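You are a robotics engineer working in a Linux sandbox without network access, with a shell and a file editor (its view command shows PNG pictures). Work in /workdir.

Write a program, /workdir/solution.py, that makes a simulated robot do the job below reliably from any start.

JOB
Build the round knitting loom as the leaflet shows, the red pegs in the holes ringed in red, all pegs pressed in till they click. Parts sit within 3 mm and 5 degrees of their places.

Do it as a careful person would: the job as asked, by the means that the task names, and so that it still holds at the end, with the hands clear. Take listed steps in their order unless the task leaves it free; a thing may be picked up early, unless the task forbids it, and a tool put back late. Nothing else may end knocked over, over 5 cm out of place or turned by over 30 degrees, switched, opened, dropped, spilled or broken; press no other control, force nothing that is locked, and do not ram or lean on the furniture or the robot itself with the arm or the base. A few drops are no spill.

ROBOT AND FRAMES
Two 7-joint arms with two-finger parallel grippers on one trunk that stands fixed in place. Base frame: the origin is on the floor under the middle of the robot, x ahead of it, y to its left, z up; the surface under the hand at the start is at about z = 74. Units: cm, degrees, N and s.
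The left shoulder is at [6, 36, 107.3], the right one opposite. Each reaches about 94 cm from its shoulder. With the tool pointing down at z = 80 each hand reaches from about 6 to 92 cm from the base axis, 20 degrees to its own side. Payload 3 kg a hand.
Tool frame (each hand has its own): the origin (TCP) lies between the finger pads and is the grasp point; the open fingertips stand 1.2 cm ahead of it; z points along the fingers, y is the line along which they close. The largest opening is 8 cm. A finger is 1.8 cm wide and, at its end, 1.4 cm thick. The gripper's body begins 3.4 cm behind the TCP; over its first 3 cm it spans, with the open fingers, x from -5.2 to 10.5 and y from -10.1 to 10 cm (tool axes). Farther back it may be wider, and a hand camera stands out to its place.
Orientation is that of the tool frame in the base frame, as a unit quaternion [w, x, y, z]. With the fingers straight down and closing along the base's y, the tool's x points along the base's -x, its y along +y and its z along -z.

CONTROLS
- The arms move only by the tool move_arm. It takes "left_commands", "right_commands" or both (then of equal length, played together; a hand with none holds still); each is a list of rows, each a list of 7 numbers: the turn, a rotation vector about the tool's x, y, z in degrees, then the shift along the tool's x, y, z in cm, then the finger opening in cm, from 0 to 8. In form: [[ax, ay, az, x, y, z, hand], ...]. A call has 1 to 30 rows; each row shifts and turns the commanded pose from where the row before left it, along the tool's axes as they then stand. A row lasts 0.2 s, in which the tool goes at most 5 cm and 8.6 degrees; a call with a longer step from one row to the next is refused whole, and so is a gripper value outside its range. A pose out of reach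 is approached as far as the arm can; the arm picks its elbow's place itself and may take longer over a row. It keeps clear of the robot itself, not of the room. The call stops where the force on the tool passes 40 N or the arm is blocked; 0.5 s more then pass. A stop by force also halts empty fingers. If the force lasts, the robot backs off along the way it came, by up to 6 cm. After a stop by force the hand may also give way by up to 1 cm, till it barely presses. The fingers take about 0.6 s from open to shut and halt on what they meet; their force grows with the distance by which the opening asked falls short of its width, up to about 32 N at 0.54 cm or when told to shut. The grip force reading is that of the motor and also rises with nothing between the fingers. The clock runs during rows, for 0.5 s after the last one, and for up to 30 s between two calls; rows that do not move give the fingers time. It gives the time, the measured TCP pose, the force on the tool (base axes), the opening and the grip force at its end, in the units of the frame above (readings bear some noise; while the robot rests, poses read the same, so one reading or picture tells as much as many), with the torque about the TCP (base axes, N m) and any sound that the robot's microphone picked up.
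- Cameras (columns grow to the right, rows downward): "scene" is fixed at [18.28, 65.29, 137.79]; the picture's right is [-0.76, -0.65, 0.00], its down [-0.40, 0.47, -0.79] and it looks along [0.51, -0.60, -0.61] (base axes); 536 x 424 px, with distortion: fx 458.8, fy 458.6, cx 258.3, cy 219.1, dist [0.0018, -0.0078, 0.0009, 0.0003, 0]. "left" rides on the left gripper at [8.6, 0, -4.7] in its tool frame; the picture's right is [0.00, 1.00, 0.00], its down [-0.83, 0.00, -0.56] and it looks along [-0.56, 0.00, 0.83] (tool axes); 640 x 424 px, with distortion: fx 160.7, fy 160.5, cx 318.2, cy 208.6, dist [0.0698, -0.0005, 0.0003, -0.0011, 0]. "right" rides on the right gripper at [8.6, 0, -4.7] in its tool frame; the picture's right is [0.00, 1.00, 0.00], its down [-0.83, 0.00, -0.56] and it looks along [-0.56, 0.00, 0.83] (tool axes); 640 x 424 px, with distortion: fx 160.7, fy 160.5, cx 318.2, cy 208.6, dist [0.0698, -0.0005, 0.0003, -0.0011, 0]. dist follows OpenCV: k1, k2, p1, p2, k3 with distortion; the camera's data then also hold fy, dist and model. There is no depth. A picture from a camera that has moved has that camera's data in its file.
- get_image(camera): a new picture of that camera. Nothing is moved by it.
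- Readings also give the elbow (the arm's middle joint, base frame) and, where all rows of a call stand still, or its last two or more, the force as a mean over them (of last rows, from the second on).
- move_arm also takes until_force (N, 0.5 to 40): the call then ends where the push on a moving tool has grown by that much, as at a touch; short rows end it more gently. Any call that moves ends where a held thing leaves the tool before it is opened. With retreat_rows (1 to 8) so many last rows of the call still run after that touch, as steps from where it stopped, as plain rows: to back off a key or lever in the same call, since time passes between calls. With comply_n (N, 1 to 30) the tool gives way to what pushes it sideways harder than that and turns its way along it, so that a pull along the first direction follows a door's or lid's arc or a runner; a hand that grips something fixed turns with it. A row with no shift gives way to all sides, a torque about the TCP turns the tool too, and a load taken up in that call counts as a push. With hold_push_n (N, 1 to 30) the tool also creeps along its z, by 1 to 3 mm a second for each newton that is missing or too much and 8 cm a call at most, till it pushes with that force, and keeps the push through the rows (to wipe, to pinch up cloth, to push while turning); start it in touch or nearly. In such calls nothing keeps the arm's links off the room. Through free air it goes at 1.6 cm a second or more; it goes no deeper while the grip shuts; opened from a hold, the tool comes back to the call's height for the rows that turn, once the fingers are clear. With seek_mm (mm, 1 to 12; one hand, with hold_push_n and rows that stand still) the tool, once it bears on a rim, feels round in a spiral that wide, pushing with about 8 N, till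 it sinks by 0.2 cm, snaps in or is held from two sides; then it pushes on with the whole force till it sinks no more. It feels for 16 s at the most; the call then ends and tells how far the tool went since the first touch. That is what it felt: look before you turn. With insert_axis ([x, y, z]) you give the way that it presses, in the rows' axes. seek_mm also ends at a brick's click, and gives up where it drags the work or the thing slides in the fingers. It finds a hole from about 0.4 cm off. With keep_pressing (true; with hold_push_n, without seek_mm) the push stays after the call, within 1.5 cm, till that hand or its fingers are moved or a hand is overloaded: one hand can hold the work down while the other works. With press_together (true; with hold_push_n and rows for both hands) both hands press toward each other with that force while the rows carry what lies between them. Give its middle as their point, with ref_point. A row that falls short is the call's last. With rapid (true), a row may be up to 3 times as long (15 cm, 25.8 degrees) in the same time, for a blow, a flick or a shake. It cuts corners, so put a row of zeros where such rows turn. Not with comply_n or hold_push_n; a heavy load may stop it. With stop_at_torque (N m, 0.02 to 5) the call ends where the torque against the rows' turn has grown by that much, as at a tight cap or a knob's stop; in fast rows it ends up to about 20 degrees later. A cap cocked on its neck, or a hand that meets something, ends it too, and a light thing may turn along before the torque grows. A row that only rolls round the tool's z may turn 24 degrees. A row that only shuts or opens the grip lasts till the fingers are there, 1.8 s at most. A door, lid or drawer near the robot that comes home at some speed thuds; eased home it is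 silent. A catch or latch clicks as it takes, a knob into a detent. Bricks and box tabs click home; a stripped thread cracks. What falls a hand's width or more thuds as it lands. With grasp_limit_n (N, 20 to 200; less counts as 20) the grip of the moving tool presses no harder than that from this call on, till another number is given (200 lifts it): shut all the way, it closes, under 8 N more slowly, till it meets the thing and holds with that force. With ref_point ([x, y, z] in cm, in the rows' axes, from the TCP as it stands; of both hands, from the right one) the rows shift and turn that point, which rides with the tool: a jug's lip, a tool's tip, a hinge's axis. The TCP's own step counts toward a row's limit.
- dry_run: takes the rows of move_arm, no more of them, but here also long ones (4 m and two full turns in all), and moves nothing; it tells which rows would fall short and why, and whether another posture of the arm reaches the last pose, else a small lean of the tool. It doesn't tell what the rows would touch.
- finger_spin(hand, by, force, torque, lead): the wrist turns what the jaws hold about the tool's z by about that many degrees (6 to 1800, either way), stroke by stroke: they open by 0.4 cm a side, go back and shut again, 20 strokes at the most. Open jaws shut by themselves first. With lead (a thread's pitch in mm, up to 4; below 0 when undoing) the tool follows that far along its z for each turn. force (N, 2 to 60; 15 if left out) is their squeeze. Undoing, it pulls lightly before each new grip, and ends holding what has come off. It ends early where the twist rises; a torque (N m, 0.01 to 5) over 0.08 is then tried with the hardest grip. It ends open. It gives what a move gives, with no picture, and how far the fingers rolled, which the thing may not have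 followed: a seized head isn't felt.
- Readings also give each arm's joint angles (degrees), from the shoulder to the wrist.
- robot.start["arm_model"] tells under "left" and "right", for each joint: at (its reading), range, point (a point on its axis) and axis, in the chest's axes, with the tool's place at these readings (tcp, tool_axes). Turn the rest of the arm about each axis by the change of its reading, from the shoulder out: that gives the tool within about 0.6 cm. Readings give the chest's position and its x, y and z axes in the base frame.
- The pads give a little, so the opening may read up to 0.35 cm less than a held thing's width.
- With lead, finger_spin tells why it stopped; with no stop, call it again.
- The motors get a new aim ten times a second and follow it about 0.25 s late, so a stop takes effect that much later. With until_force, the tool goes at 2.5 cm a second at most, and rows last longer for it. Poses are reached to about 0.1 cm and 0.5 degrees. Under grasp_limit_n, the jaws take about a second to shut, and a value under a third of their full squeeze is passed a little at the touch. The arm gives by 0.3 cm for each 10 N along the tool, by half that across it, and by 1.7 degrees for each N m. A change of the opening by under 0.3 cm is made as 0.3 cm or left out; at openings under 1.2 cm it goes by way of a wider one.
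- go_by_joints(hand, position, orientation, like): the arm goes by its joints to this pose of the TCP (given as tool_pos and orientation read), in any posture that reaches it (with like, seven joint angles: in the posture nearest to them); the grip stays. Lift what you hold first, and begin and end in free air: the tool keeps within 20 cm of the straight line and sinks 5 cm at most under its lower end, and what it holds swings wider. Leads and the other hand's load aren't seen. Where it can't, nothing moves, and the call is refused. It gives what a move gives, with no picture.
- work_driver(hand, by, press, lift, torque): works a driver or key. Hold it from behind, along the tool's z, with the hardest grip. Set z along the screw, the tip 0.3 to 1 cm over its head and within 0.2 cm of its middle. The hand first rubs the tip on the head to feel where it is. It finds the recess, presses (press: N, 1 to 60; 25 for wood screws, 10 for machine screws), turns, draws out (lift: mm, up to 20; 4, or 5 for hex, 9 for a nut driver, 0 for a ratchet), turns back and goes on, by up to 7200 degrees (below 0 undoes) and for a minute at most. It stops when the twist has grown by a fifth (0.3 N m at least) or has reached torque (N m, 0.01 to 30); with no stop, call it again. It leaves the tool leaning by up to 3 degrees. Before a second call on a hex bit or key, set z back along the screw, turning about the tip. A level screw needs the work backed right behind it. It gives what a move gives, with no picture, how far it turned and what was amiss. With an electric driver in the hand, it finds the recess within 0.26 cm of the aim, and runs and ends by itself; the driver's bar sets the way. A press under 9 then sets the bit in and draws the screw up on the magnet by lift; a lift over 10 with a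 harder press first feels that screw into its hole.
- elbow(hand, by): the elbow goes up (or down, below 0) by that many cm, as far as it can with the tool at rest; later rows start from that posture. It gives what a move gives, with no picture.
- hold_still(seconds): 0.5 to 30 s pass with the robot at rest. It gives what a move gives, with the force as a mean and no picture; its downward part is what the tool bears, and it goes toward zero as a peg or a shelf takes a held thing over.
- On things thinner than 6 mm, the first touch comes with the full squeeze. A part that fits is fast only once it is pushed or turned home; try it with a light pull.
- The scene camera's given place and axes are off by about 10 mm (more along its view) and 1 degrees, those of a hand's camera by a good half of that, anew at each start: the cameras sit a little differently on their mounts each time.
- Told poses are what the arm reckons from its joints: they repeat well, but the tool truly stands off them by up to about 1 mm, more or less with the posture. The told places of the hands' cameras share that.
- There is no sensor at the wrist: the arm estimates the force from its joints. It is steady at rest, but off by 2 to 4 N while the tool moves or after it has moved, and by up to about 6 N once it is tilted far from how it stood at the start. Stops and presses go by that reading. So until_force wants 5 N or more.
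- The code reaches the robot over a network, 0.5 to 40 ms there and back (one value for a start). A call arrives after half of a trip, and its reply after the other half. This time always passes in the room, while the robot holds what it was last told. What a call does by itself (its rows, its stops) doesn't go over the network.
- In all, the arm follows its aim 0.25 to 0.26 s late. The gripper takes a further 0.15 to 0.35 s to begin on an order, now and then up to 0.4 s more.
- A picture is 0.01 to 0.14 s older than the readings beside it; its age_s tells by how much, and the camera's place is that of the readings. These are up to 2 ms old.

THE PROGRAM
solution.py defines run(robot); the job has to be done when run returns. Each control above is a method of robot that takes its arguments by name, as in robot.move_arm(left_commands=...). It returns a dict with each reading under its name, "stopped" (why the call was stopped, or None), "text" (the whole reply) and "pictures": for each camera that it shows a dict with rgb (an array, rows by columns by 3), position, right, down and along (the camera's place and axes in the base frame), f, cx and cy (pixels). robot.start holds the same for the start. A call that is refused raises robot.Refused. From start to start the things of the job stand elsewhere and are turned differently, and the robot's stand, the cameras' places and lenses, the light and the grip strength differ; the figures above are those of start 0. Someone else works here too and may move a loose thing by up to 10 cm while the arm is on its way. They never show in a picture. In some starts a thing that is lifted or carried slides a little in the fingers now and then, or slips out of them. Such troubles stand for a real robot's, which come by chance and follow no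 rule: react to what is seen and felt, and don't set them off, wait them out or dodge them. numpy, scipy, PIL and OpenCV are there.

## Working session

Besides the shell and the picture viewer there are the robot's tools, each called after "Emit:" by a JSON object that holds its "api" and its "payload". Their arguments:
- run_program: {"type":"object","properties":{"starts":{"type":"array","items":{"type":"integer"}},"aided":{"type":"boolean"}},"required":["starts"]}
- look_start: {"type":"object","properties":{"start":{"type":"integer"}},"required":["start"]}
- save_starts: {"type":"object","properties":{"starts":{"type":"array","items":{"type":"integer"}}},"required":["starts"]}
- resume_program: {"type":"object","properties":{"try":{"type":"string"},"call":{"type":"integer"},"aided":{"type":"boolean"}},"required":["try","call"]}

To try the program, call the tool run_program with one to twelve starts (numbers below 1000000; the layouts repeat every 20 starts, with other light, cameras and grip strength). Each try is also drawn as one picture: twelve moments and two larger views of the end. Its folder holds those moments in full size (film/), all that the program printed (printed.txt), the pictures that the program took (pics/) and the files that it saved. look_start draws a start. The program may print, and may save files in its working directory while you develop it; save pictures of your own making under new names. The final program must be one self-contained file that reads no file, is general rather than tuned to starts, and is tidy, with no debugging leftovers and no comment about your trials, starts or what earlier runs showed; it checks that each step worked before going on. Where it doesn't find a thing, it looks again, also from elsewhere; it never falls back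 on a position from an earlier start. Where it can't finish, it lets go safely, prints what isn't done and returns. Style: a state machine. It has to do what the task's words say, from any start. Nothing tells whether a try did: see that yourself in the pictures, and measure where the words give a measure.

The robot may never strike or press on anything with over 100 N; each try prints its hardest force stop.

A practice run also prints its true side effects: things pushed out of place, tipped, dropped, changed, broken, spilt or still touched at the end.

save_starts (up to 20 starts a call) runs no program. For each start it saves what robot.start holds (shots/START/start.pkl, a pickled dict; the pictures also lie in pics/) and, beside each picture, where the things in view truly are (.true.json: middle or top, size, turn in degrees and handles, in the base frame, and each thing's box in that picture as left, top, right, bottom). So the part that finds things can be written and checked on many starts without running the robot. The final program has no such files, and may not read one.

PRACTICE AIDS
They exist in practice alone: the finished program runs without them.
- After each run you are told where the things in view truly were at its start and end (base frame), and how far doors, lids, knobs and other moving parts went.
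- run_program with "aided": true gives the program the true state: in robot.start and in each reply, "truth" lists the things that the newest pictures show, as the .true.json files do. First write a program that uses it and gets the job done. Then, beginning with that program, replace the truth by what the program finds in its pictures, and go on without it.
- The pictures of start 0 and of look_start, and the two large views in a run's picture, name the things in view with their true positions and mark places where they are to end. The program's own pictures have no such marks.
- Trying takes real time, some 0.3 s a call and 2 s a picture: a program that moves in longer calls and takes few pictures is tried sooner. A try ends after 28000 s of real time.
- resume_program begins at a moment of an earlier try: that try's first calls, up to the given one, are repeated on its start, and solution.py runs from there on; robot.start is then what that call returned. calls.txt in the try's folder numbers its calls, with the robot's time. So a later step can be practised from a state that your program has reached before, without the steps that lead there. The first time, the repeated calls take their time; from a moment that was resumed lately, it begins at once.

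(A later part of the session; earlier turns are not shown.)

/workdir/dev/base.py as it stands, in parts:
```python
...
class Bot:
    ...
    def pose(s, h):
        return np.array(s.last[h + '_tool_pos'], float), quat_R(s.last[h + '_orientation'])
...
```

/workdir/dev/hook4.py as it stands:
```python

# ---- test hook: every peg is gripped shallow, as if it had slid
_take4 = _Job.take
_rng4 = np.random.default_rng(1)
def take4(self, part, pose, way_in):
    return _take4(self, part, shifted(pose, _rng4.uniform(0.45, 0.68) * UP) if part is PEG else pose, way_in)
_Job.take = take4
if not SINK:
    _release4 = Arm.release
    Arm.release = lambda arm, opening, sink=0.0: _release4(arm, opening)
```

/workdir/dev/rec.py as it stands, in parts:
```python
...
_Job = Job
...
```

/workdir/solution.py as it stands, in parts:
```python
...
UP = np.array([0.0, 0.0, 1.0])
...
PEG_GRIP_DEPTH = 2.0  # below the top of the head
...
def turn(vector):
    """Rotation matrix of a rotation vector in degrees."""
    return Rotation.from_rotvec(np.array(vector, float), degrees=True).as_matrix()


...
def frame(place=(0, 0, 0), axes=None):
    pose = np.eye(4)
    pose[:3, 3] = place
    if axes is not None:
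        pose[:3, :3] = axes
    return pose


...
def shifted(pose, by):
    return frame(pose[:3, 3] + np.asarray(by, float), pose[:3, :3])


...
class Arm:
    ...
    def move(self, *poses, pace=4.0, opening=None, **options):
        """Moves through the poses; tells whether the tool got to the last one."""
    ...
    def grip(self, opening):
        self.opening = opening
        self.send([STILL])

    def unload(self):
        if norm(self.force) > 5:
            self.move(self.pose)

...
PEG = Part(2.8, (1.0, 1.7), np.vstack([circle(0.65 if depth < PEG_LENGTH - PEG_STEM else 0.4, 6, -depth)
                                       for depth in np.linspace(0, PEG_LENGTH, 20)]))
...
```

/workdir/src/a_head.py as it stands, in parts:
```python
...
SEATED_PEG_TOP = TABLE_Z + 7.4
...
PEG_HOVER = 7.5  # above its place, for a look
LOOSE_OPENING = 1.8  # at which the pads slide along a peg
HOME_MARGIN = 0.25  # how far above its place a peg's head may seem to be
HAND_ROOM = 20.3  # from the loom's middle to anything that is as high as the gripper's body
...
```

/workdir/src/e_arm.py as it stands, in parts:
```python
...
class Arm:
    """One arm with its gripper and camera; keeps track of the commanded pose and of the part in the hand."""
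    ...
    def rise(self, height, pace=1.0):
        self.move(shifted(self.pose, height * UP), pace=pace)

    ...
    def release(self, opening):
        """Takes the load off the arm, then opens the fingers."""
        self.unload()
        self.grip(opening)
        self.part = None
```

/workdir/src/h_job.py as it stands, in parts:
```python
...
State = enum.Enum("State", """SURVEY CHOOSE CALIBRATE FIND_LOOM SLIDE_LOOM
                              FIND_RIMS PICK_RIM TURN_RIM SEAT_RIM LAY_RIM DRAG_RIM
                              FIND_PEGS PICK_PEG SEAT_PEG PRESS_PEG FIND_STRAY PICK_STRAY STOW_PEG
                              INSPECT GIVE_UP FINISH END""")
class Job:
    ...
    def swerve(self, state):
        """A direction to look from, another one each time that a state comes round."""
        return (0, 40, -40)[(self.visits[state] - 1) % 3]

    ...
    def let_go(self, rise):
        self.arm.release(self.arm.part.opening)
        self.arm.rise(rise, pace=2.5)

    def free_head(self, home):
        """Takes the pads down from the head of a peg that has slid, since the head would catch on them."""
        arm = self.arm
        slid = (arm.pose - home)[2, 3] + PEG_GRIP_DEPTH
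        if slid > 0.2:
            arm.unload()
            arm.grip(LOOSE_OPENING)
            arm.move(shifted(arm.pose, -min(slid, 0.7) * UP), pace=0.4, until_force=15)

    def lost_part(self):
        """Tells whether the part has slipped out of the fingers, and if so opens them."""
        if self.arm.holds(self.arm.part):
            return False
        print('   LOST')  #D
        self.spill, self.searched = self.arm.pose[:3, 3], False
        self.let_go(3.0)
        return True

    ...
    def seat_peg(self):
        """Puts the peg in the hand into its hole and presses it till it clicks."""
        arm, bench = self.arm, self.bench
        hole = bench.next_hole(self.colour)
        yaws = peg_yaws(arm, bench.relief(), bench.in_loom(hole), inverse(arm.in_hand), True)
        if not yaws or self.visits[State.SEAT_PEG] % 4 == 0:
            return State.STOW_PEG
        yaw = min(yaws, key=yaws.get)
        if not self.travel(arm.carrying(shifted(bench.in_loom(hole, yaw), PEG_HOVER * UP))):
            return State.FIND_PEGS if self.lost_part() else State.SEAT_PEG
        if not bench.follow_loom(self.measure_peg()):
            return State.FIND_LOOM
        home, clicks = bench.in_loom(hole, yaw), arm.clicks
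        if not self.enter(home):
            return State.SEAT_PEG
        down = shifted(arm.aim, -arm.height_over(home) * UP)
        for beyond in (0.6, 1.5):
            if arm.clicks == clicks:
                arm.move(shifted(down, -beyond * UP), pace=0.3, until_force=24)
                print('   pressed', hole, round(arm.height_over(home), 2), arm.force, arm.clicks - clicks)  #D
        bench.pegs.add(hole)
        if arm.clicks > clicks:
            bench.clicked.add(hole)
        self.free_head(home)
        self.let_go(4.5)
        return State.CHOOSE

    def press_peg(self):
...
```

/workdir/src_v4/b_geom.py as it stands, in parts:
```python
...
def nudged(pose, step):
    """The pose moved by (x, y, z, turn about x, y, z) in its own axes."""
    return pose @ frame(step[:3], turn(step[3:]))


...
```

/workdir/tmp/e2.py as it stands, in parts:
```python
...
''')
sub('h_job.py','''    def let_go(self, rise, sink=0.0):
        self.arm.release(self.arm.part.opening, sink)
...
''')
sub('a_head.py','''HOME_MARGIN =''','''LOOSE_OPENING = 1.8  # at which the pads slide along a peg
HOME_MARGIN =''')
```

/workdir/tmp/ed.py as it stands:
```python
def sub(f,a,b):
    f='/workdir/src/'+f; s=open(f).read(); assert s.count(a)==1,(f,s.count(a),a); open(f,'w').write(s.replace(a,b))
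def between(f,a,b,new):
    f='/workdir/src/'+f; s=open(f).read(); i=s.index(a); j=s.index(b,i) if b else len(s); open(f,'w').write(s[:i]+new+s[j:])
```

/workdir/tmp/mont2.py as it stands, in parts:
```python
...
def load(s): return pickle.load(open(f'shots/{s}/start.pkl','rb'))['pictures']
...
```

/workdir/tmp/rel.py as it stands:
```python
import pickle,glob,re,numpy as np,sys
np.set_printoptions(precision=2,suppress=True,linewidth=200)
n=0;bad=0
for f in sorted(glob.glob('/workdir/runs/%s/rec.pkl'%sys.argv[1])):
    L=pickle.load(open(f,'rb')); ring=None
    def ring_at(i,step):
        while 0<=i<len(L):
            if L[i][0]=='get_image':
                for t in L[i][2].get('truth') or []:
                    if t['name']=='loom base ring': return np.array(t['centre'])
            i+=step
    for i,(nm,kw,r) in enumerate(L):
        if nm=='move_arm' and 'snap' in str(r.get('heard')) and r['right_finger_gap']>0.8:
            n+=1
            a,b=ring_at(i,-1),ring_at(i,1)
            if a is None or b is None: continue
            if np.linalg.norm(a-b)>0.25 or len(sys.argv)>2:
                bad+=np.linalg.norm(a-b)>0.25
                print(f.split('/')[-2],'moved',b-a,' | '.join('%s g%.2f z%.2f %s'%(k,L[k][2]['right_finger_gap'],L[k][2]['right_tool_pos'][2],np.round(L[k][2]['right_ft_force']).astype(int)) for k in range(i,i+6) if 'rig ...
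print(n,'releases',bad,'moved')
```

```bash
cd /workdir; cat > dev/hook5.py <<'E'

# ---- test hook: tactics to free a wedged head
_order5 = itertools.count(START5)
def free5(self, home):
    arm = self.arm
    slid = (arm.pose - home)[2, 3] + PEG_GRIP_DEPTH
    if slid < 0.2: return
    arm.unload(); arm.grip(PEG.opening)
    top = arm.pose; low = shifted(top, -0.8 * UP)
    def free(name):
        ok = arm.pose[2, 3] < top[2, 3] - 0.35
        print('   tactic', name, 'FREE' if ok else 'stuck', np.round((arm.pose - top)[:3, 3], 2), arm.force, arm.gap)
        return ok
    arm.move(low, pace=0.4)
    if free('push'): return
    def about(a): return frame(low[:3, 3], turn(a) @ low[:3, :3])
    T = [('x', lambda: arm.move(low @ frame((0.7, 0, 0)), low @ frame((-0.7, 0, 0)), low, pace=0.5)),
         ('y', lambda: arm.move(low @ frame((0, 0.5, 0)), low @ frame((0, -0.5, 0)), low, pace=0.5)),
         ('twist', lambda: arm.move(about((0, 0, 15)), about((0, 0, -15)), low, pace=0.5)),
         ('pitch', lambda: arm.move(about(6 * low[:3, 1]), about(-6 * low[:3, 1]), low, pace=0.5)),
         ('roll', lambda: arm.move(about(4 * low[:3, 0]), about(-4 * low[:3, 0]), low, pace=0.5))]
    k = next(_order5)
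    for j in range(10):
        name, act = T[(k + j) % 5]
        act()
        if free(name): return
_Job.free_head = free5
E
(cat src/*.py dev/rec.py; echo "SINK = True; START5 = int(__import__('time').time()*1000) % 5"; cat dev/hook4.py dev/hook5.py) > solution.py; python -m py_compile solution.py
```

```text
(no output)
```

Emit:
{"api": "run_program", "payload": {"starts": [201,202,203,204], "aided": true}}

```text
start 201: the program ran to its end; ended at 633 s after 402 calls; force stops 0; side effects: none; picture: runs/031_start201/film.png
truly, at the start (base frame, cm): loom base ring middle [70.8, -6.3, 75.4], turned 178.0 degrees; quarter rim middle [55.5, 29.3, 76.0], turned -84.0 degrees; quarter rim middle [62.5, 30.0, 76.0], turned -84.0 degrees; quarter rim middle [69.4, 30.7, 76.0], turned -84.0 degrees; quarter rim middle [84.9, 34.6, 75.5], turned -18.0 degrees; loom peg middle [59.0, -24.0, 77.9], turned -86.0 degrees; loom peg middle [63.8, -23.7, 77.9], turned -86.0 degrees; loom peg middle [68.6, -23.4, 77.9], turned -86.0 degrees; loom peg middle [73.3, -23.1, 77.9], turned -86.0 degrees; loom peg middle [73.7, -27.9, 77.9], turned -86.0 degrees; loom peg middle [59.3, -28.8, 77.9], turned -86.0 degrees; loom peg middle [64.1, -28.5, 77.9], turned -86.0 degrees; loom peg middle [68.9, -28.2, 77.9], turned -86.0 degrees; loom peg middle [69.2, -33.0, 77.9], turned -86.0 degrees; loom peg middle [74.0, -32.7, 77.9], turned -86.0 degrees; loom peg middle [59.6, -33.6, 77.9], turned -86.0 degrees
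truly, at the end (base frame, cm): loom base ring middle [65.7, -1.5, 75.4], turned -180.0 degrees; quarter rim middle [58.2, -1.6, 76.5], turned 90.0 degrees; quarter rim middle [73.3, -1.5, 76.5], turned -90.0 degrees; quarter rim middle [65.7, 6.0, 76.5], turned 0.0 degrees; quarter rim middle [65.8, -9.1, 76.5], turned -180.0 degrees; loom peg middle [72.8, -6.2, 78.2], turned -69.0 degrees; loom peg middle [58.7, -6.3, 78.2], turned 55.0 degrees; loom peg middle [70.5, -8.6, 78.2], turned 153.0 degrees; loom peg middle [61.0, -8.6, 78.2], turned -58.0 degrees; loom peg middle [74.1, 0.1, 78.2], turned -44.0 degrees; loom peg middle [57.4, 0.1, 78.2], turned -42.0 degrees; loom peg middle [64.1, -9.9, 78.2], turned -104.0 degrees; loom peg middle [74.1, -3.2, 78.2], turned -44.0 degrees; loom peg middle [67.4, 6.8, 78.2], turned -33.0 degrees; loom peg middle [70.4, 5.5, 78.2], turned -43.0 degrees; loom peg middle [57.4, -3.2, 78.2], turned 167.0 degrees
 402 Done: the loom is built.

start 202: the program ran to its end; ended at 607 s after 393 calls; force stops 0; side effects: none; picture: runs/031_start202/film.png
truly, at the start (base frame, cm): loom base ring middle [61.5, -2.0, 75.4], turned -5.0 degrees; quarter rim middle [55.0, 26.5, 76.0], turned -90.0 degrees; quarter rim middle [62.0, 26.5, 76.0], turned -90.0 degrees; quarter rim middle [69.0, 26.5, 76.0], turned -90.0 degrees; quarter rim middle [81.0, 32.9, 75.9], turned -10.0 degrees; loom peg middle [58.8, -21.8, 77.9], turned -89.0 degrees; loom peg middle [63.6, -21.7, 77.9], turned -89.0 degrees; loom peg middle [68.4, -21.6, 77.9], turned -89.0 degrees; loom peg middle [73.2, -21.5, 77.9], turned -89.0 degrees; loom peg middle [73.3, -26.3, 77.9], turned -89.0 degrees; loom peg middle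 [58.9, -26.6, 77.9], turned -89.0 degrees; loom peg middle [63.7, -26.5, 77.9], turned -89.0 degrees; loom peg middle [68.5, -26.4, 77.9], turned -89.0 degrees; loom peg middle [68.6, -31.2, 77.9], turned -89.0 degrees; loom peg middle [73.4, -31.1, 77.9], turned -89.0 degrees; loom peg middle [59.0, -31.4, 77.9], turned -89.0 degrees
truly, at the end (base frame, cm): loom base ring middle [60.9, -0.2, 75.4], turned 0.0 degrees; quarter rim middle [68.4, -0.3, 76.5], turned -90.0 degrees; quarter rim middle [60.9, 7.3, 76.5], turned 0.0 degrees; quarter rim middle [60.9, -7.8, 76.5], turned 180.0 degrees; quarter rim middle [53.4, -0.2, 76.5], turned 90.0 degrees; loom peg middle [68.0, -5.0, 78.2], turned -74.0 degrees; loom peg middle [56.2, 6.8, 78.1], turned -37.0 degrees; loom peg middle [53.8, -4.9, 78.2], turned -48.0 degrees; loom peg middle [65.6, -7.4, 78.2], turned 150.0 degrees; loom peg middle [56.2, -7.3, 78.2], turned -62.0 degrees; loom peg middle [68.0, 4.4, 78.2], turned -43.0 degrees; loom peg middle [59.3, 8.1, 78.2], turned -43.0 degrees; loom peg middle [52.6, -1.9, 78.2], turned -97.0 degrees; loom peg middle [53.9, 4.5, 78.2], turned -45.0 degrees; loom peg middle [62.5, -8.6, 78.2], turned -47.0 degrees; loom peg middle [69.2, 1.4, 78.2], turned -66.0 degrees
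 393 Done: the loom is built.

start 203: the program ran to its end; ended at 603 s after 386 calls; force stops 0; side effects: none; picture: runs/031_start203/film.png
truly, at the start (base frame, cm): loom base ring middle [77.9, 2.4, 75.4], turned -12.0 degrees; quarter rim middle [65.7, 33.4, 76.0], turned -96.0 degrees; quarter rim middle [72.7, 32.7, 76.0], turned -96.0 degrees; quarter rim middle [79.7, 32.0, 76.0], turned -96.0 degrees; quarter rim middle [87.8, 33.7, 76.0], turned -90.0 degrees; loom peg middle [70.3, -15.8, 77.9], turned -89.0 degrees; loom peg middle [75.1, -15.7, 77.9], turned -89.0 degrees; loom peg middle [79.9, -15.6, 77.9], turned -89.0 degrees; loom peg middle [84.7, -15.5, 77.9], turned -89.0 degrees; loom peg middle [84.8, -20.3, 77.9], turned -89.0 degrees; loom peg middle [70.4, -20.6, 77.9], turned -89.0 degrees; loom peg middle [75.2, -20.5, 77.9], turned -89.0 degrees; loom peg middle [80.0, -20.4, 77.9], turned -89.0 degrees; loom peg middle [80.1, -25.2, 77.9], turned -89.0 degrees; loom peg middle [84.9, -25.1, 77.9], turned -89.0 degrees; loom peg middle [70.5, -25.4, 77.9], turned -89.0 degrees
truly, at the end (base frame, cm): loom base ring middle [65.4, 0.4, 75.4], turned -10.0 degrees; quarter rim middle [72.9, -0.9, 76.5], turned -100.0 degrees; quarter rim middle [66.7, 7.8, 76.5], turned -10.0 degrees; quarter rim middle [64.2, -7.1, 76.5], turned 170.0 degrees; quarter rim middle [58.0, 1.6, 76.5], turned 80.0 degrees; loom peg middle [59.3, 6.2, 78.2], turned -69.0 degrees; loom peg middle [68.9, -7.4, 78.2], turned 139.0 degrees; loom peg middle [73.2, 3.8, 78.2], turned -59.0 degrees; loom peg middle [62.0, 8.1, 78.1], turned -69.0 degrees; loom peg middle [71.3, 6.5, 78.2], turned -65.0 degrees; loom peg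 middle [57.7, -3.1, 78.2], turned -129.0 degrees; loom peg middle [65.7, -8.1, 78.2], turned -38.0 degrees; loom peg middle [74.0, 0.6, 78.2], turned -110.0 degrees; loom peg middle [71.6, -5.5, 78.2], turned -68.0 degrees; loom peg middle [65.2, 8.9, 78.2], turned -59.0 degrees; loom peg middle [57.0, 0.1, 78.2], turned -25.0 degrees
 386 Done: the loom is built.

start 204: the program ran to its end; ended at 547 s after 354 calls; force stops 0; side effects: none; picture: runs/031_start204/film.png
truly, at the start (base frame, cm): loom base ring middle [54.6, 13.0, 75.4], turned -9.0 degrees; quarter rim middle [52.7, 43.9, 76.0], turned 89.0 degrees; quarter rim middle [62.0, 41.5, 76.0], turned -90.0 degrees; quarter rim middle [69.0, 41.5, 76.0], turned -90.0 degrees; quarter rim middle [81.3, 49.5, 75.8], turned 35.0 degrees; loom peg middle [59.4, -9.2, 77.9], turned -82.0 degrees; loom peg middle [64.2, -8.5, 77.9], turned -82.0 degrees; loom peg middle [68.9, -7.9, 77.9], turned -82.0 degrees; loom peg middle [73.7, -7.2, 77.9], turned -82.0 degrees; loom peg middle [74.3, -12.0, 77.9], turned -82.0 degrees; loom peg middle [60.1, -13.9, 77.9], turned -82.0 degrees; loom peg middle [64.8, -13.3, 77.9], turned -82.0 degrees; loom peg middle [69.6, -12.6, 77.9], turned -82.0 degrees; loom peg middle [70.2, -17.4, 77.9], turned -82.0 degrees; loom peg middle [75.0, -16.8, 77.9], turned -82.0 degrees; loom peg middle [60.7, -18.7, 77.9], turned -82.0 degrees
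truly, at the end (base frame, cm): loom base ring middle [54.9, 13.7, 75.4], turned -7.0 degrees; quarter rim middle [62.4, 12.7, 76.5], turned -97.0 degrees; quarter rim middle [55.9, 21.2, 76.5], turned -7.0 degrees; quarter rim middle [54.0, 6.2, 76.5], turned 173.0 degrees; quarter rim middle [47.4, 14.6, 76.5], turned 83.0 degrees; loom peg middle [61.3, 8.1, 78.2], turned -72.0 degrees; loom peg middle [51.1, 21.3, 78.2], turned -29.0 degrees; loom peg middle [47.3, 9.9, 78.1], turned -110.0 degrees; loom peg middle [58.7, 6.1, 78.2], turned 168.0 degrees; loom peg middle [49.4, 7.2, 78.2], turned -53.0 degrees; loom peg middle [62.5, 17.5, 78.2], turned -49.0 degrees; loom peg middle [54.3, 22.2, 78.2], turned -29.0 degrees; loom peg middle [46.5, 13.1, 78.2], turned -30.0 degrees; loom peg middle [48.5, 19.2, 78.2], turned -41.0 degrees; loom peg middle [55.5, 5.2, 78.2], turned -31.0 degrees; loom peg middle [63.4, 14.3, 78.2], turned -61.0 degrees
 354 Done: the loom is built.
```

```bash
cd /workdir; grep -h "tactic" runs/031*/trace.txt | grep -c "push FREE"; grep -h "tactic" runs/031*/trace.txt | grep -v "push FREE" | sed 's/  */ /g' | cut -c1-100; python tmp/rel.py '031*' | cut -c1-40; grep -h -E "inspect|pressed head" runs/031*/trace.txt | tr -s ' ' | tr '\n' ';'
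```

```text
56
 151 tactic push stuck [ 0.08 0.05 -0.02] [-4.5 0.7 14. ] 2.81
 152 tactic twist stuck [ 0.1 0.07 -0.02] [-3.4 2.6 13.7] 2.79
 153 tactic pitch FREE [ 0. -0.04 -0.83] [0.3 0.7 2.1] 2.81
 217 tactic push stuck [0.07 0.11 0. ] [-1.7 -2.5 13.7] 2.81
 218 tactic y stuck [0.15 0.04 0. ] [ 0.2 -2.5 12.3] 2.78
 219 tactic twist stuck [0.11 0.11 0.01] [-0.4 -0.4 14.3] 2.81
 220 tactic pitch FREE [-0.13 -0.02 -0.83] [-1.1 -0.5 1.8] 2.81
 268 tactic push stuck [0.07 0.11 0.01] [-2.4 -2.4 12.7] 2.81
 269 tactic twist stuck [ 0.08 0.17 -0.01] [-0.4 0.1 14.2] 2.81
 270 tactic pitch FREE [-0.03 0.05 -0.78] [-0.9 -1.9 0.7] 2.81
 350 tactic push stuck [ 0.05 0.03 -0.04] [-4. -4.5 17.8] 2.78
 351 tactic pitch FREE [-0.04 0.01 -0.83] [ 0.3 -0.9 -0.9] 2.81
 367 tactic push stuck [ 0.06 0.04 -0.06] [-3.1 -5.5 15.1] 2.76
 368 tactic roll stuck [ 0.07 0.06 -0.07] [-3.2 -4.2 15.6] 2.76
 369 tactic x stuck [ 0.05 0.09 -0.06] [-3.2 -4.9 13.1] 2.78
 370 tactic y FREE [-0.03 0.1 -0.78] [ 0.8 -1.4 -1.6] 2.81
 215 tactic push stuck [ 0.08 0.09 -0.02] [-2.6 -2.2 17.2] 2.81
 216 tactic y stuck [ 0.03 0.19 -0.03] [-2.4 -1.1 16.3] 2.81
 217 tactic twist stuck [ 0.09 0.11 -0.03] [-2.7 -1.2 16.2] 2.81
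 218 tactic pitch FREE [ 0.05 0.04 -0.77] [ 1. -1.1 0.8] 2.81
 314 tactic push stuck [ 0.12 0.1 -0.05] [-4.9 -4.2 13.1] 2.72
 315 tactic twist FREE [ 0.03 0.04 -0.76] [ 1.2 -0.6 -0.1] 2.81
 282 tactic push stuck [ 0.05 0.07 -0.04] [-4.4 -3.2 18. ] 2.8
 283 tactic roll FREE [ 0.01 -0.01 -0.86] [0.2 0.4 2. ] 2.8
031_start201 moved [ 0.2 -0.2  0. ] 148 
031_start201 moved [0.1 0.3 0. ] 166 g1.
031_start201 moved [ 0.  -0.3  0. ] 182 
031_start201 moved [ 0.2 -0.2  0. ] 214 
031_start201 moved [0.1 0.3 0. ] 278 g1.
031_start201 moved [-0.2 -0.3  0. ] 342 
031_start201 moved [0.3 0.1 0. ] 358 g1.
031_start201 moved [0.  0.3 0. ] 390 g1.
031_start202 moved [-0.4  0.2  0. ] 198 
031_start202 moved [-0.5  0.2  0. ] 214 
031_start202 moved [0.4 0.2 0. ] 233 g1.
031_start202 moved [-0.2 -0.2  0. ] 265 
031_start202 moved [0.2 0.2 0. ] 364 g1.
031_start203 moved [ 0.1 -0.3  0. ] 212 
031_start203 moved [0.5 0.2 0. ] 311 g1.
031_start203 moved [-0.3 -0.4  0. ] 328 
031_start204 moved [-0.2  0.2  0. ] 103 
031_start204 moved [ 0.2 -0.3  0. ] 279 
031_start204 moved [0.  0.3 0. ] 344 g1.
64 releases 19 moved
 397 inspect {1, 2, 4, 10, 11, 12}; 399 inspect {12}; 401 inspect set(); 390 inspect {2, 4}; 392 inspect set(); 383 inspect {2, 3, 4, 10, 12}; 385 inspect set(); 351 inspect {3, 5}; 353 inspect set();
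```

```bash
cd /workdir; cp src_v4/e_arm.py src/e_arm.py; cat > tmp/e3.py <<'E'
from ed import *
between('h_job.py','    def free_head(self','    def lost_part','')
sub('h_job.py','''        self.free_head(home)
        self.let_go(4.5)
        return State.CHOOSE
''','''        if arm.pose[2, 3] > AT_HEAD_Z:
            return State.FREE_PEG
        self.let_go(4.5)
        return State.CHOOSE

    def free_peg(self):
        """Lets go of a peg that has slid in the fingers up to its head, whose edge can stay wedged in a finger.

        The head is free once the open hand can sink; till then the hand bears on it and rocks.
        """
        arm = self.arm
        arm.release(PEG.opening)
        low = frame((*arm.pose[:2, 3], AT_HEAD_Z - 0.6), arm.pose[:3, :3])
        arm.move(low, pace=0.4, until_force=25)
        if arm.pose[2, 3] > AT_HEAD_Z:
            rock = np.array([0, 0, 0, self.swerve(State.FREE_PEG) / 10, 6, 0])
            arm.move(nudged(low, rock), nudged(low, -rock), low, pace=0.5, until_force=25)
            print('   rocked', round(arm.pose[2, 3], 2), arm.force)  #D
        if arm.pose[2, 3] > AT_HEAD_Z:
            return State.FREE_PEG
        arm.rise(5.0, pace=2.5)
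        return State.CHOOSE
''')
sub('h_job.py','''FIND_PEGS PICK_PEG SEAT_PEG PRESS_PEG FIND_STRAY''','''FIND_PEGS PICK_PEG SEAT_PEG FREE_PEG PRESS_PEG FIND_STRAY''')
sub('a_head.py','''LOOSE_OPENING = 1.8  # at which the pads slide along a peg
''','''AT_HEAD_Z = SEATED_PEG_TOP - PEG_GRIP_DEPTH + 0.3  # a grip above this may touch a seated peg's head
''')
E
(cd tmp; python e3.py); grep -n "def nudged" -A4 src/b_geom.py; cat > dev/hook6.py <<'E'

# ---- test hook: some pegs are not pressed, but counted as clicked
_move6 = Arm.move
def move6(arm, *poses, **options):
    if options.get('until_force') == 24 and len(JOB.bench.pegs) in (2, 6, 10, 13, 15):
        arm.clicks += 1; print('   unpressed'); return True
    return _move6(arm, *poses, **options)
Arm.move = move6
E
(cat src/*.py dev/rec.py; echo "SINK = True"; cat dev/hook4.py dev/hook6.py) > solution.py; python -m py_compile solution.py; awk 'length>120 && !/#D/' src/*.py
```

```text
29:def nudged(pose, step):
30-    """The pose moved by (x, y, z, turn about x, y, z) in its own axes."""
31-    return pose @ frame(step[:3], turn(step[3:]))
32-
33-
```

Emit:
{"api": "run_program", "payload": {"starts": [205,206,207,208,209,210], "aided": true}}

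```text
start 205: the program ran to its end; ended at 670 s after 386 calls; force stops 1, the hardest at 40 N; side effects: none; picture: runs/032_start205/film.png
truly, at the start (base frame, cm): loom base ring middle [61.0, 10.6, 75.4], turned -49.0 degrees; quarter rim middle [52.5, 47.2, 76.0], turned -114.0 degrees; quarter rim middle [62.0, 38.8, 76.0], turned -91.0 degrees; quarter rim middle [69.0, 38.8, 76.0], turned -91.0 degrees; quarter rim middle [82.1, 42.4, 75.7], turned -13.0 degrees; loom peg middle [59.1, -10.7, 77.9], turned -92.0 degrees; loom peg middle [63.9, -10.9, 77.9], turned -92.0 degrees; loom peg middle [68.7, -11.1, 77.9], turned -92.0 degrees; loom peg middle [73.5, -11.3, 77.9], turned -92.0 degrees; loom peg middle [73.3, -16.0, 77.9], turned -92.0 degrees; loom peg middle [58.9, -15.5, 77.9], turned -92.0 degrees; loom peg middle [63.7, -15.7, 77.9], turned -92.0 degrees; loom peg middle [68.5, -15.8, 77.9], turned -92.0 degrees; loom peg middle [68.3, -20.6, 77.9], turned -92.0 degrees; loom peg middle [73.1, -20.8, 77.9], turned -92.0 degrees; loom peg middle [58.7, -20.2, 77.9], turned -92.0 degrees
truly, at the end (base frame, cm): loom base ring middle [59.5, 9.2, 75.4], turned -52.0 degrees; quarter rim middle [64.2, 3.3, 76.5], turned -142.0 degrees; quarter rim middle [65.4, 13.9, 76.5], turned -52.0 degrees; quarter rim middle [54.8, 15.2, 76.5], turned 38.0 degrees; quarter rim middle [53.6, 4.5, 76.5], turned 128.0 degrees; loom peg middle [51.0, 8.5, 78.2], turned -75.0 degrees; loom peg middle [63.4, 1.6, 78.2], turned -133.0 degrees; loom peg middle [67.6, 6.6, 78.2], turned 145.0 degrees; loom peg middle [62.1, 17.3, 78.2], turned -102.0 degrees; loom peg middle [68.0, 9.9, 78.2], turned -72.0 degrees; loom peg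 middle [51.4, 11.8, 78.1], turned -36.0 degrees; loom peg middle [54.0, 2.8, 78.2], turned -53.0 degrees; loom peg middle [66.0, 3.7, 78.2], turned -53.0 degrees; loom peg middle [60.1, 0.8, 78.2], turned -72.0 degrees; loom peg middle [65.0, 15.7, 78.2], turned -43.0 degrees; loom peg middle [53.0, 14.7, 78.2], turned -43.0 degrees
 386 Done: the loom is built.

start 206: the program ran to its end; ended at 614 s after 373 calls; force stops 0; side effects: none; picture: runs/032_start206/film.png
truly, at the start (base frame, cm): loom base ring middle [62.2, -6.0, 75.4], turned -117.0 degrees; quarter rim middle [59.4, 22.8, 76.0], turned -80.0 degrees; quarter rim middle [66.3, 24.0, 76.0], turned -80.0 degrees; quarter rim middle [73.2, 25.3, 76.0], turned -80.0 degrees; quarter rim middle [80.1, 26.5, 76.0], turned -80.0 degrees; loom peg middle [65.5, -26.8, 77.9], turned -88.0 degrees; loom peg middle [70.3, -26.7, 77.9], turned -88.0 degrees; loom peg middle [75.1, -26.5, 77.9], turned -88.0 degrees; loom peg middle [79.9, -26.4, 77.9], turned -88.0 degrees; loom peg middle [80.0, -31.2, 77.9], turned -88.0 degrees; loom peg middle [65.7, -31.6, 77.9], turned -88.0 degrees; loom peg middle [70.5, -31.5, 77.9], turned -88.0 degrees; loom peg middle [75.2, -31.3, 77.9], turned -88.0 degrees; loom peg middle [75.4, -36.1, 77.9], turned -88.0 degrees; loom peg middle [80.2, -36.0, 77.9], turned -88.0 degrees; loom peg middle [65.8, -36.4, 77.9], turned -88.0 degrees
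truly, at the end (base frame, cm): loom base ring middle [62.9, -5.8, 75.4], turned -117.0 degrees; quarter rim middle [69.7, -9.3, 76.5], turned -117.0 degrees; quarter rim middle [66.4, 0.9, 76.5], turned -27.0 degrees; quarter rim middle [59.5, -12.5, 76.5], turned 153.0 degrees; quarter rim middle [56.2, -2.4, 76.5], turned 63.0 degrees; loom peg middle [70.4, -1.7, 78.2], turned -69.0 degrees; loom peg middle [54.5, -6.8, 78.2], turned -118.0 degrees; loom peg middle [63.9, -14.3, 78.2], turned -90.0 degrees; loom peg middle [71.4, -4.9, 78.2], turned -28.0 degrees; loom peg middle [67.1, -13.2, 78.2], turned -66.0 degrees; loom peg middle [65.3, 2.4, 78.2], turned -39.0 degrees; loom peg middle [54.8, -3.5, 78.2], turned -38.0 degrees; loom peg middle [57.7, -12.5, 78.2], turned -109.0 degrees; loom peg middle [55.6, -10.0, 78.2], turned -58.0 degrees; loom peg middle [69.6, -11.1, 78.1], turned -46.0 degrees; loom peg middle [68.2, 0.8, 78.2], turned -47.0 degrees
 373 Done: the loom is built.

start 207: the program ran to its end; ended at 641 s after 389 calls; force stops 0; side effects: none; picture: runs/032_start207/film.png
truly, at the start (base frame, cm): loom base ring middle [75.5, 6.6, 75.4], turned -116.0 degrees; quarter rim middle [62.0, 34.8, 76.0], turned -94.0 degrees; quarter rim middle [69.0, 34.3, 76.0], turned -94.0 degrees; quarter rim middle [76.0, 33.9, 76.0], turned -94.0 degrees; quarter rim middle [92.1, 37.1, 75.4], turned 37.0 degrees; loom peg middle [70.1, -16.6, 77.9], turned -96.0 degrees; loom peg middle [74.9, -17.1, 77.9], turned -96.0 degrees; loom peg middle [79.6, -17.6, 77.9], turned -96.0 degrees; loom peg middle [84.4, -18.1, 77.9], turned -96.0 degrees; loom peg middle [83.9, -22.8, 77.9], turned -96.0 degrees; loom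 peg middle [69.6, -21.4, 77.9], turned -96.0 degrees; loom peg middle [74.4, -21.9, 77.9], turned -96.0 degrees; loom peg middle [79.2, -22.4, 77.9], turned -96.0 degrees; loom peg middle [78.7, -27.1, 77.9], turned -96.0 degrees; loom peg middle [83.5, -27.6, 77.9], turned -96.0 degrees; loom peg middle [69.1, -26.2, 77.9], turned -96.0 degrees
truly, at the end (base frame, cm): loom base ring middle [64.5, 1.5, 75.4], turned -115.0 degrees; quarter rim middle [71.4, -1.7, 76.5], turned -116.0 degrees; quarter rim middle [67.8, 8.3, 76.5], turned -26.0 degrees; quarter rim middle [61.3, -5.3, 76.5], turned 155.0 degrees; quarter rim middle [57.7, 4.8, 76.5], turned 64.0 degrees; loom peg middle [71.8, 5.9, 78.2], turned -74.0 degrees; loom peg middle [56.1, 0.3, 78.2], turned -135.0 degrees; loom peg middle [65.8, -6.9, 78.1], turned 44.0 degrees; loom peg middle [73.0, 2.7, 78.2], turned -165.0 degrees; loom peg middle [68.9, -5.8, 78.2], turned -73.0 degrees; loom peg middle [63.3, 9.9, 78.1], turned -5.0 degrees; loom peg middle [56.3, 3.6, 78.2], turned -46.0 degrees; loom peg middle [62.5, -6.7, 78.2], turned -65.0 degrees; loom peg middle [57.2, -2.8, 78.1], turned -64.0 degrees; loom peg middle [72.8, -0.5, 78.2], turned -45.0 degrees; loom peg middle [66.6, 9.8, 78.2], turned -45.0 degrees
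 389 Done: the loom is built.

start 208: the program ran to its end; ended at 589 s after 364 calls; force stops 0; side effects: none; picture: runs/032_start208/film.png
truly, at the start (base frame, cm): loom base ring middle [59.2, 0.5, 75.4], turned -75.0 degrees; quarter rim middle [52.1, 32.6, 76.0], turned -79.0 degrees; quarter rim middle [59.0, 33.9, 76.0], turned -79.0 degrees; quarter rim middle [65.9, 35.2, 76.0], turned -79.0 degrees; quarter rim middle [81.9, 37.9, 75.5], turned 16.0 degrees; loom peg middle [59.9, -18.5, 77.9], turned -90.0 degrees; loom peg middle [64.7, -18.5, 77.9], turned -90.0 degrees; loom peg middle [69.5, -18.5, 77.9], turned -90.0 degrees; loom peg middle [74.3, -18.5, 77.9], turned -90.0 degrees; loom peg middle [74.3, -23.3, 77.9], turned -90.0 degrees; loom peg middle [59.9, -23.3, 77.9], turned -90.0 degrees; loom peg middle [64.7, -23.3, 77.9], turned -90.0 degrees; loom peg middle [69.5, -23.3, 77.9], turned -90.0 degrees; loom peg middle [69.5, -28.1, 77.9], turned -90.0 degrees; loom peg middle [74.3, -28.1, 77.9], turned -90.0 degrees; loom peg middle [59.9, -28.1, 77.9], turned -90.0 degrees
truly, at the end (base frame, cm): loom base ring middle [59.7, 2.4, 75.4], turned -76.0 degrees; quarter rim middle [67.1, 4.2, 76.5], turned -77.0 degrees; quarter rim middle [61.5, -4.9, 76.5], turned -167.0 degrees; quarter rim middle [58.0, 9.8, 76.5], turned 13.0 degrees; quarter rim middle [52.4, 0.7, 76.5], turned 104.0 degrees; loom peg middle [62.7, 10.4, 78.2], turned -73.0 degrees; loom peg middle [54.0, -3.8, 78.2], turned -53.0 degrees; loom peg middle [66.0, -3.4, 78.2], turned 141.0 degrees; loom peg middle [65.5, 8.7, 78.1], turned -10.0 degrees; loom peg middle [67.7, -0.5, 78.2], turned -75.0 degrees; loom peg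 middle [53.5, 8.2, 78.2], turned -21.0 degrees; loom peg middle [52.0, -1.1, 78.2], turned -102.0 degrees; loom peg middle [63.3, -5.3, 78.2], turned -49.0 degrees; loom peg middle [56.8, -5.5, 78.2], turned -72.0 degrees; loom peg middle [67.5, 6.0, 78.2], turned -26.0 degrees; loom peg middle [56.2, 10.1, 78.1], turned 29.0 degrees
 364 Done: the loom is built.

start 209: the program ran to its end; ended at 634 s after 388 calls; force stops 0; side effects: none; picture: runs/032_start209/film.png
truly, at the start (base frame, cm): loom base ring middle [76.4, 11.1, 75.4], turned -86.0 degrees; quarter rim middle [62.8, 33.3, 76.0], turned -94.0 degrees; quarter rim middle [72.4, 40.0, 76.0], turned -94.0 degrees; quarter rim middle [79.4, 39.5, 76.0], turned -94.0 degrees; quarter rim middle [89.9, 42.2, 76.0], turned 84.0 degrees; loom peg middle [68.6, -13.8, 77.9], turned -83.0 degrees; loom peg middle [73.4, -13.2, 77.9], turned -83.0 degrees; loom peg middle [78.2, -12.6, 77.9], turned -83.0 degrees; loom peg middle [82.9, -12.0, 77.9], turned -83.0 degrees; loom peg middle [83.5, -16.8, 77.9], turned -83.0 degrees; loom peg middle [69.2, -18.6, 77.9], turned -83.0 degrees; loom peg middle [74.0, -18.0, 77.9], turned -83.0 degrees; loom peg middle [78.8, -17.4, 77.9], turned -83.0 degrees; loom peg middle [79.4, -22.1, 77.9], turned -83.0 degrees; loom peg middle [84.1, -21.5, 77.9], turned -83.0 degrees; loom peg middle [69.8, -23.3, 77.9], turned -83.0 degrees
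truly, at the end (base frame, cm): loom base ring middle [63.4, 3.3, 75.4], turned -87.0 degrees; quarter rim middle [70.9, 3.7, 76.5], turned -86.0 degrees; quarter rim middle [63.8, -4.3, 76.5], turned -177.0 degrees; quarter rim middle [63.0, 10.8, 76.5], turned 3.0 degrees; quarter rim middle [55.9, 2.8, 76.5], turned 93.0 degrees; loom peg middle [67.7, 10.6, 78.2], turned -62.0 degrees; loom peg middle [56.6, -1.9, 78.1], turned -42.0 degrees; loom peg middle [68.5, -3.5, 78.2], turned -81.0 degrees; loom peg middle [70.1, 8.4, 78.2], turned -132.0 degrees; loom peg middle [70.7, -1.0, 78.2], turned -71.0 degrees; loom peg middle [58.3, 10.0, 78.2], turned -31.0 degrees; loom peg middle [55.2, 1.1, 78.2], turned -101.0 degrees; loom peg middle [65.5, -5.0, 78.2], turned -172.0 degrees; loom peg middle [59.1, -4.1, 78.2], turned -61.0 degrees; loom peg middle [71.6, 5.4, 78.2], turned -42.0 degrees; loom peg middle [61.3, 11.5, 78.2], turned -50.0 degrees
 388 Done: the loom is built.

start 210: the program ran to its end; ended at 589 s after 357 calls; force stops 0; side effects: none; picture: runs/032_start210/film.png
truly, at the start (base frame, cm): loom base ring middle [57.3, 5.3, 75.4], turned 137.0 degrees; quarter rim middle [53.4, 41.7, 76.0], turned -89.0 degrees; quarter rim middle [61.3, 33.3, 76.0], turned -92.0 degrees; quarter rim middle [68.3, 33.1, 76.0], turned -92.0 degrees; quarter rim middle [84.1, 35.3, 75.5], turned -38.0 degrees; loom peg middle [58.9, -18.3, 77.9], turned -79.0 degrees; loom peg middle [63.6, -17.3, 77.9], turned -79.0 degrees; loom peg middle [68.3, -16.4, 77.9], turned -79.0 degrees; loom peg middle [73.0, -15.4, 77.9], turned -79.0 degrees; loom peg middle [73.9, -20.1, 77.9], turned -79.0 degrees; loom peg middle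 [59.8, -23.0, 77.9], turned -79.0 degrees; loom peg middle [64.5, -22.0, 77.9], turned -79.0 degrees; loom peg middle [69.2, -21.1, 77.9], turned -79.0 degrees; loom peg middle [70.2, -25.8, 77.9], turned -79.0 degrees; loom peg middle [74.9, -24.8, 77.9], turned -79.0 degrees; loom peg middle [60.7, -27.7, 77.9], turned -79.0 degrees
truly, at the end (base frame, cm): loom base ring middle [57.1, 5.5, 75.4], turned 140.0 degrees; quarter rim middle [62.9, 0.6, 76.5], turned -130.0 degrees; quarter rim middle [62.0, 11.3, 76.5], turned -41.0 degrees; quarter rim middle [52.2, -0.2, 76.5], turned 139.0 degrees; quarter rim middle [51.4, 10.4, 76.5], turned 49.0 degrees; loom peg middle [54.8, 13.7, 78.2], turned -47.0 degrees; loom peg middle [56.1, -2.9, 78.2], turned 63.0 degrees; loom peg middle [65.5, 4.6, 78.2], turned 151.0 degrees; loom peg middle [58.1, 14.0, 78.1], turned -118.0 degrees; loom peg middle [65.3, 7.8, 78.2], turned -49.0 degrees; loom peg middle [49.7, 9.7, 78.2], turned -28.0 degrees; loom peg middle [53.0, -1.9, 78.2], turned -27.0 degrees; loom peg middle [62.4, -1.1, 78.2], turned -76.0 degrees; loom peg middle [59.4, -2.6, 78.1], turned -56.0 degrees; loom peg middle [63.8, 10.8, 78.2], turned -48.0 degrees; loom peg middle [51.8, 12.2, 78.2], turned -48.0 degrees
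 357 Done: the loom is built.
```

```bash
cd /workdir; for r in runs/032*; do echo $r unpressed $(grep -c unpressed $r/trace.txt) FREE $(grep -c FREE_PEG $r/trace.txt) FIND_LOOM $(grep -c FIND_LOOM $r/trace.txt); grep -h -E "rocked|pressed head|inspect|passed its limit" $r/trace.txt | sed -E 's/\[[^]]*\]//; s/ +/ /g' | cut -c1-70 | tr '\n' ';'; echo; done; grep -E " head [0-9]" runs/032*/trace.txt | grep -v pressed | awk '{print int(($NF+1)*10)/10-1}' | sort -n | uniq -c | tr '\n' ' '
```

```text
runs/032_start205 unpressed 5 FREE 16 FIND_LOOM 0
 192 rocked 79.13 ; 206 rocked 79.12 ; 323 rocked 79.09 ; 339 inspect {3, 9, 13, 15}; 341 inspect {3, 9, 13, 15}; 343 inspect {3, 9, 13, 15}; 345 inspect {3, 9, 13, 15}; 347 inspect {3, 9, 13, 15}; 350 pressed head 9 -0.02 1; 354 pressed head 3 -0.01 1; 358 pressed head 13 -0.01 1; 362 pressed head 15 0.71 0; 366 pressed head 15 -0.04 1; 369 inspect {8, 14}; 371 inspect {8}; 373 inspect {8}; 375 inspect {8}; 377 inspect {8}; 380 stopped right row 26 (right hand): the force on the tool passed i; 380 pressed head 8 -0.0 1; 383 inspect {12}; 385 inspect set();
runs/032_start206 unpressed 5 FREE 16 FIND_LOOM 0
 290 rocked 79.02 ; 319 rocked 79.1 ; 336 inspect {1, 3, 8, 9, 13, 15}; 338 inspect {3, 8, 9, 13, 15}; 340 inspect {3, 8, 9, 13, 15}; 342 inspect {3, 8, 9, 13, 15}; 344 inspect {3, 8, 9, 13, 15}; 347 pressed head 3 0.03 1; 351 pressed head 8 0.04 1; 355 pressed head 9 0.05 1; 359 pressed head 13 0.03 1; 363 pressed head 15 0.76 0; 367 pressed head 15 0.04 1; 370 inspect {0, 1}; 372 inspect set();
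runs/032_start207 unpressed 5 FREE 16 FIND_LOOM 0
 193 rocked 79.06 ; 356 inspect {1, 3, 8, 9, 13, 15}; 358 inspect {3, 8, 9, 13, 15}; 360 inspect {3, 8, 9, 13, 15}; 362 inspect {3, 8, 9, 13, 15}; 364 inspect {3, 8, 9, 13, 15}; 367 pressed head 3 0.06 1; 371 pressed head 8 0.05 1; 375 pressed head 9 0.07 1; 379 pressed head 13 0.06 1; 383 pressed head 15 0.09 1; 386 inspect {0, 1}; 388 inspect set();
runs/032_start208 unpressed 5 FREE 16 FIND_LOOM 0
 174 rocked 79.09 ; 261 rocked 79.07 ; 335 inspect {0, 3, 8, 13, 14, 15}; 337 inspect {3, 8, 13, 15}; 339 inspect {3, 8, 13, 15}; 341 inspect {3, 8, 13, 15}; 343 inspect {3, 8, 13, 15}; 346 pressed head 8 0.05 1; 350 pressed head 3 0.05 1; 354 pressed head 13 0.06 1; 358 pressed head 15 0.07 1; 361 inspect {0}; 363 inspect set();
runs/032_start209 unpressed 5 FREE 16 FIND_LOOM 0
 136 rocked 79.08 ; 253 rocked 79.06 ; 355 inspect {0, 3, 8, 9, 13, 14, 15}; 357 inspect {3, 8, 9, 13, 15}; 359 inspect {3, 8, 9, 13, 15}; 361 inspect {3, 8, 9, 13, 15}; 363 inspect {3, 8, 9, 13, 15}; 366 pressed head 3 0.08 1; 370 pressed head 8 0.03 1; 374 pressed head 9 0.07 1; 378 pressed head 13 0.09 1; 382 pressed head 15 0.09 1; 385 inspect {0}; 387 inspect set();
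runs/032_start210 unpressed 5 FREE 16 FIND_LOOM 0
 324 inspect {3, 8, 9, 12, 13, 14, 15}; 326 inspect {3, 8, 9, 13, 15}; 328 inspect {3, 8, 9, 13, 15}; 330 inspect {3, 8, 9, 13, 15}; 332 inspect {3, 8, 9, 13, 15}; 335 pressed head 3 0.04 1; 339 pressed head 8 0.02 1; 343 pressed head 9 0.06 1; 347 pressed head 13 0.07 1; 351 pressed head 15 0.05 1; 354 inspect {14}; 356 inspect set();
     22 -0.2      92 -0.1      31 0       2 0.2       1 0.3       1 0.5       1 0.7       2 0.8       1 0.9 
```

```bash
cd /workdir; grep -E " head 8 " runs/032_start205/trace.txt; grep -E " head 9 " runs/032_start208/trace.txt; python - <<'E'
import pickle,numpy as np,re
def show(run,a,b):
    L=pickle.load(open(f'/workdir/runs/{run}/rec.pkl','rb'))
    for i in range(a,b):
        n,kw,r=L[i]
        if n=='move_arm': print(run,i,len(kw['right_commands']),np.round(np.sum(kw['right_commands'],0),2)[3:6],r['right_tool_pos'],r['right_ft_force'],r['right_finger_gap'],r.get('heard'),(r['stopped'] or '')[:150])
for run,k in (('032_start205',0),('032_start208',2)):
    c=[int(l.split()[0]) for l in open(f'/workdir/runs/{run}/trace.txt') if 'unpressed' in l][k]
    show(run,c,c+6)
show('032_start205',360,368); show('032_start205',378,382); show('032_start206',363,368)
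E
```

```text
 339    head 8 5.9 0.23
 377    head 8 6.2 0.35
 380    pressed head 8 -0.0 [0.8 0.  0.1] 1
 335    head 9 6.4 -0.02
 361    head 9 6.5 -0.04
032_start205 144 10 [-0.04 -0.03  2.17] [60.4, 0.19, 80.98] [2.6, -1.8, 3.8] 1.22 None 
032_start205 145 1 [0. 0. 0.] [60.38, 0.2, 80.86] [2.4, -0.6, -0.6] 2.82 None 
032_start205 146 6 [-0.01 -0.    1.81] [60.4, 0.18, 79.11] [1.0, -0.4, -0.3] 2.82 None 
032_start205 147 4 [-0.02 -0.01 -5.01] [60.43, 0.19, 84.1] [2.2, -0.4, -1.7] 2.82 None 
032_start205 148 7 [  1.25 -20.49  -2.63] [73.22, -16.01, 86.57] [1.9, 1.0, 0.8] 2.82 None 
032_start208 258 10 [-0.02  0.    2.04] [60.15, -5.69, 81.11] [-1.9, 1.1, 2.3] 1.22 None 
032_start208 259 1 [0. 0. 0.] [60.17, -5.64, 81.01] [1.0, 2.3, -0.5] 2.77 None 
032_start208 260 6 [-0.04 -0.06  1.94] [60.36, -5.45, 80.71] [-2.4, 1.2, 2.6] 2.81 None stopped in row 6 (right hand): the force on the tool changed by as much as was asked; the commanded pose now lies on the row's line, as far along as t
032_start208 261 10 [-0.03  0.26  1.61] [60.21, -5.65, 79.07] [-1.7, 2.0, 0.1] 2.81 snap 
032_start208 262 3 [-0.01 -0.02 -4.98] [60.24, -5.68, 84.03] [-0.8, 2.0, 0.4] 2.81 None 
032_start208 263 6 [19.66  1.48 -2.76] [69.32, -23.37, 86.71] [0.2, 1.1, -0.9] 2.81 None 
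032_start205 360 3 [ 4.13  5.02 -1.97] [61.95, 17.35, 88.73] [2.2, -0.1, -0.7] 0.0 None 
032_start205 362 26 [-0.02  0.01  7.03] [62.24, 17.44, 83.31] [-2.4, -3.1, 24.7] 0.0 None 
032_start205 363 4 [ 0.  0. -5.] [61.96, 17.34, 86.79] [0.6, 1.8, 0.5] 0.0 None 
032_start205 364 2 [-0.01  0.   -1.95] [62.01, 17.29, 88.75] [-0.8, 1.6, 0.6] 0.0 None 
032_start205 366 26 [-0.08  0.    7.04] [62.22, 17.43, 82.56] [-0.6, -3.9, 14.7] 0.0 snap 
032_start205 367 4 [ 0.  0. -5.] [62.1, 17.33, 86.77] [2.2, 2.6, -1.4] 0.0 None 
032_start205 378 4 [ 5.65 -7.69  2.52] [60.16, 0.88, 88.63] [1.6, 1.0, -0.5] 0.0 None 
032_start205 380 26 [ 0.05 -0.06  7.01] [60.46, 0.79, 82.6] [0.8, 0.0, 0.1] 0.05 snap stopped in row 26 (right hand): the force on the tool passed its limit at 40 N (the readings are from after the stop); the commanded pose is now the m
032_start205 381 4 [ 0.33  0.13 -4.  ] [60.08, 0.74, 86.57] [-0.1, 0.9, -0.4] 0.0 None 
032_start206 363 26 [-0.   -0.01  7.03] [71.66, -4.74, 83.36] [-5.9, 0.7, 25.5] 0.0 None 
032_start206 364 4 [ 0.  0. -5.] [71.45, -4.95, 86.74] [-0.8, 1.3, 2.6] 0.0 None 
032_start206 365 2 [ 0.01 -0.01 -1.96] [71.39, -4.93, 88.72] [0.8, 0.7, 2.3] 0.0 None 
032_start206 367 26 [ 0.02 -0.01  7.03] [71.53, -4.9, 82.64] [-5.9, 0.6, 18.6] 0.0 snap 
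```

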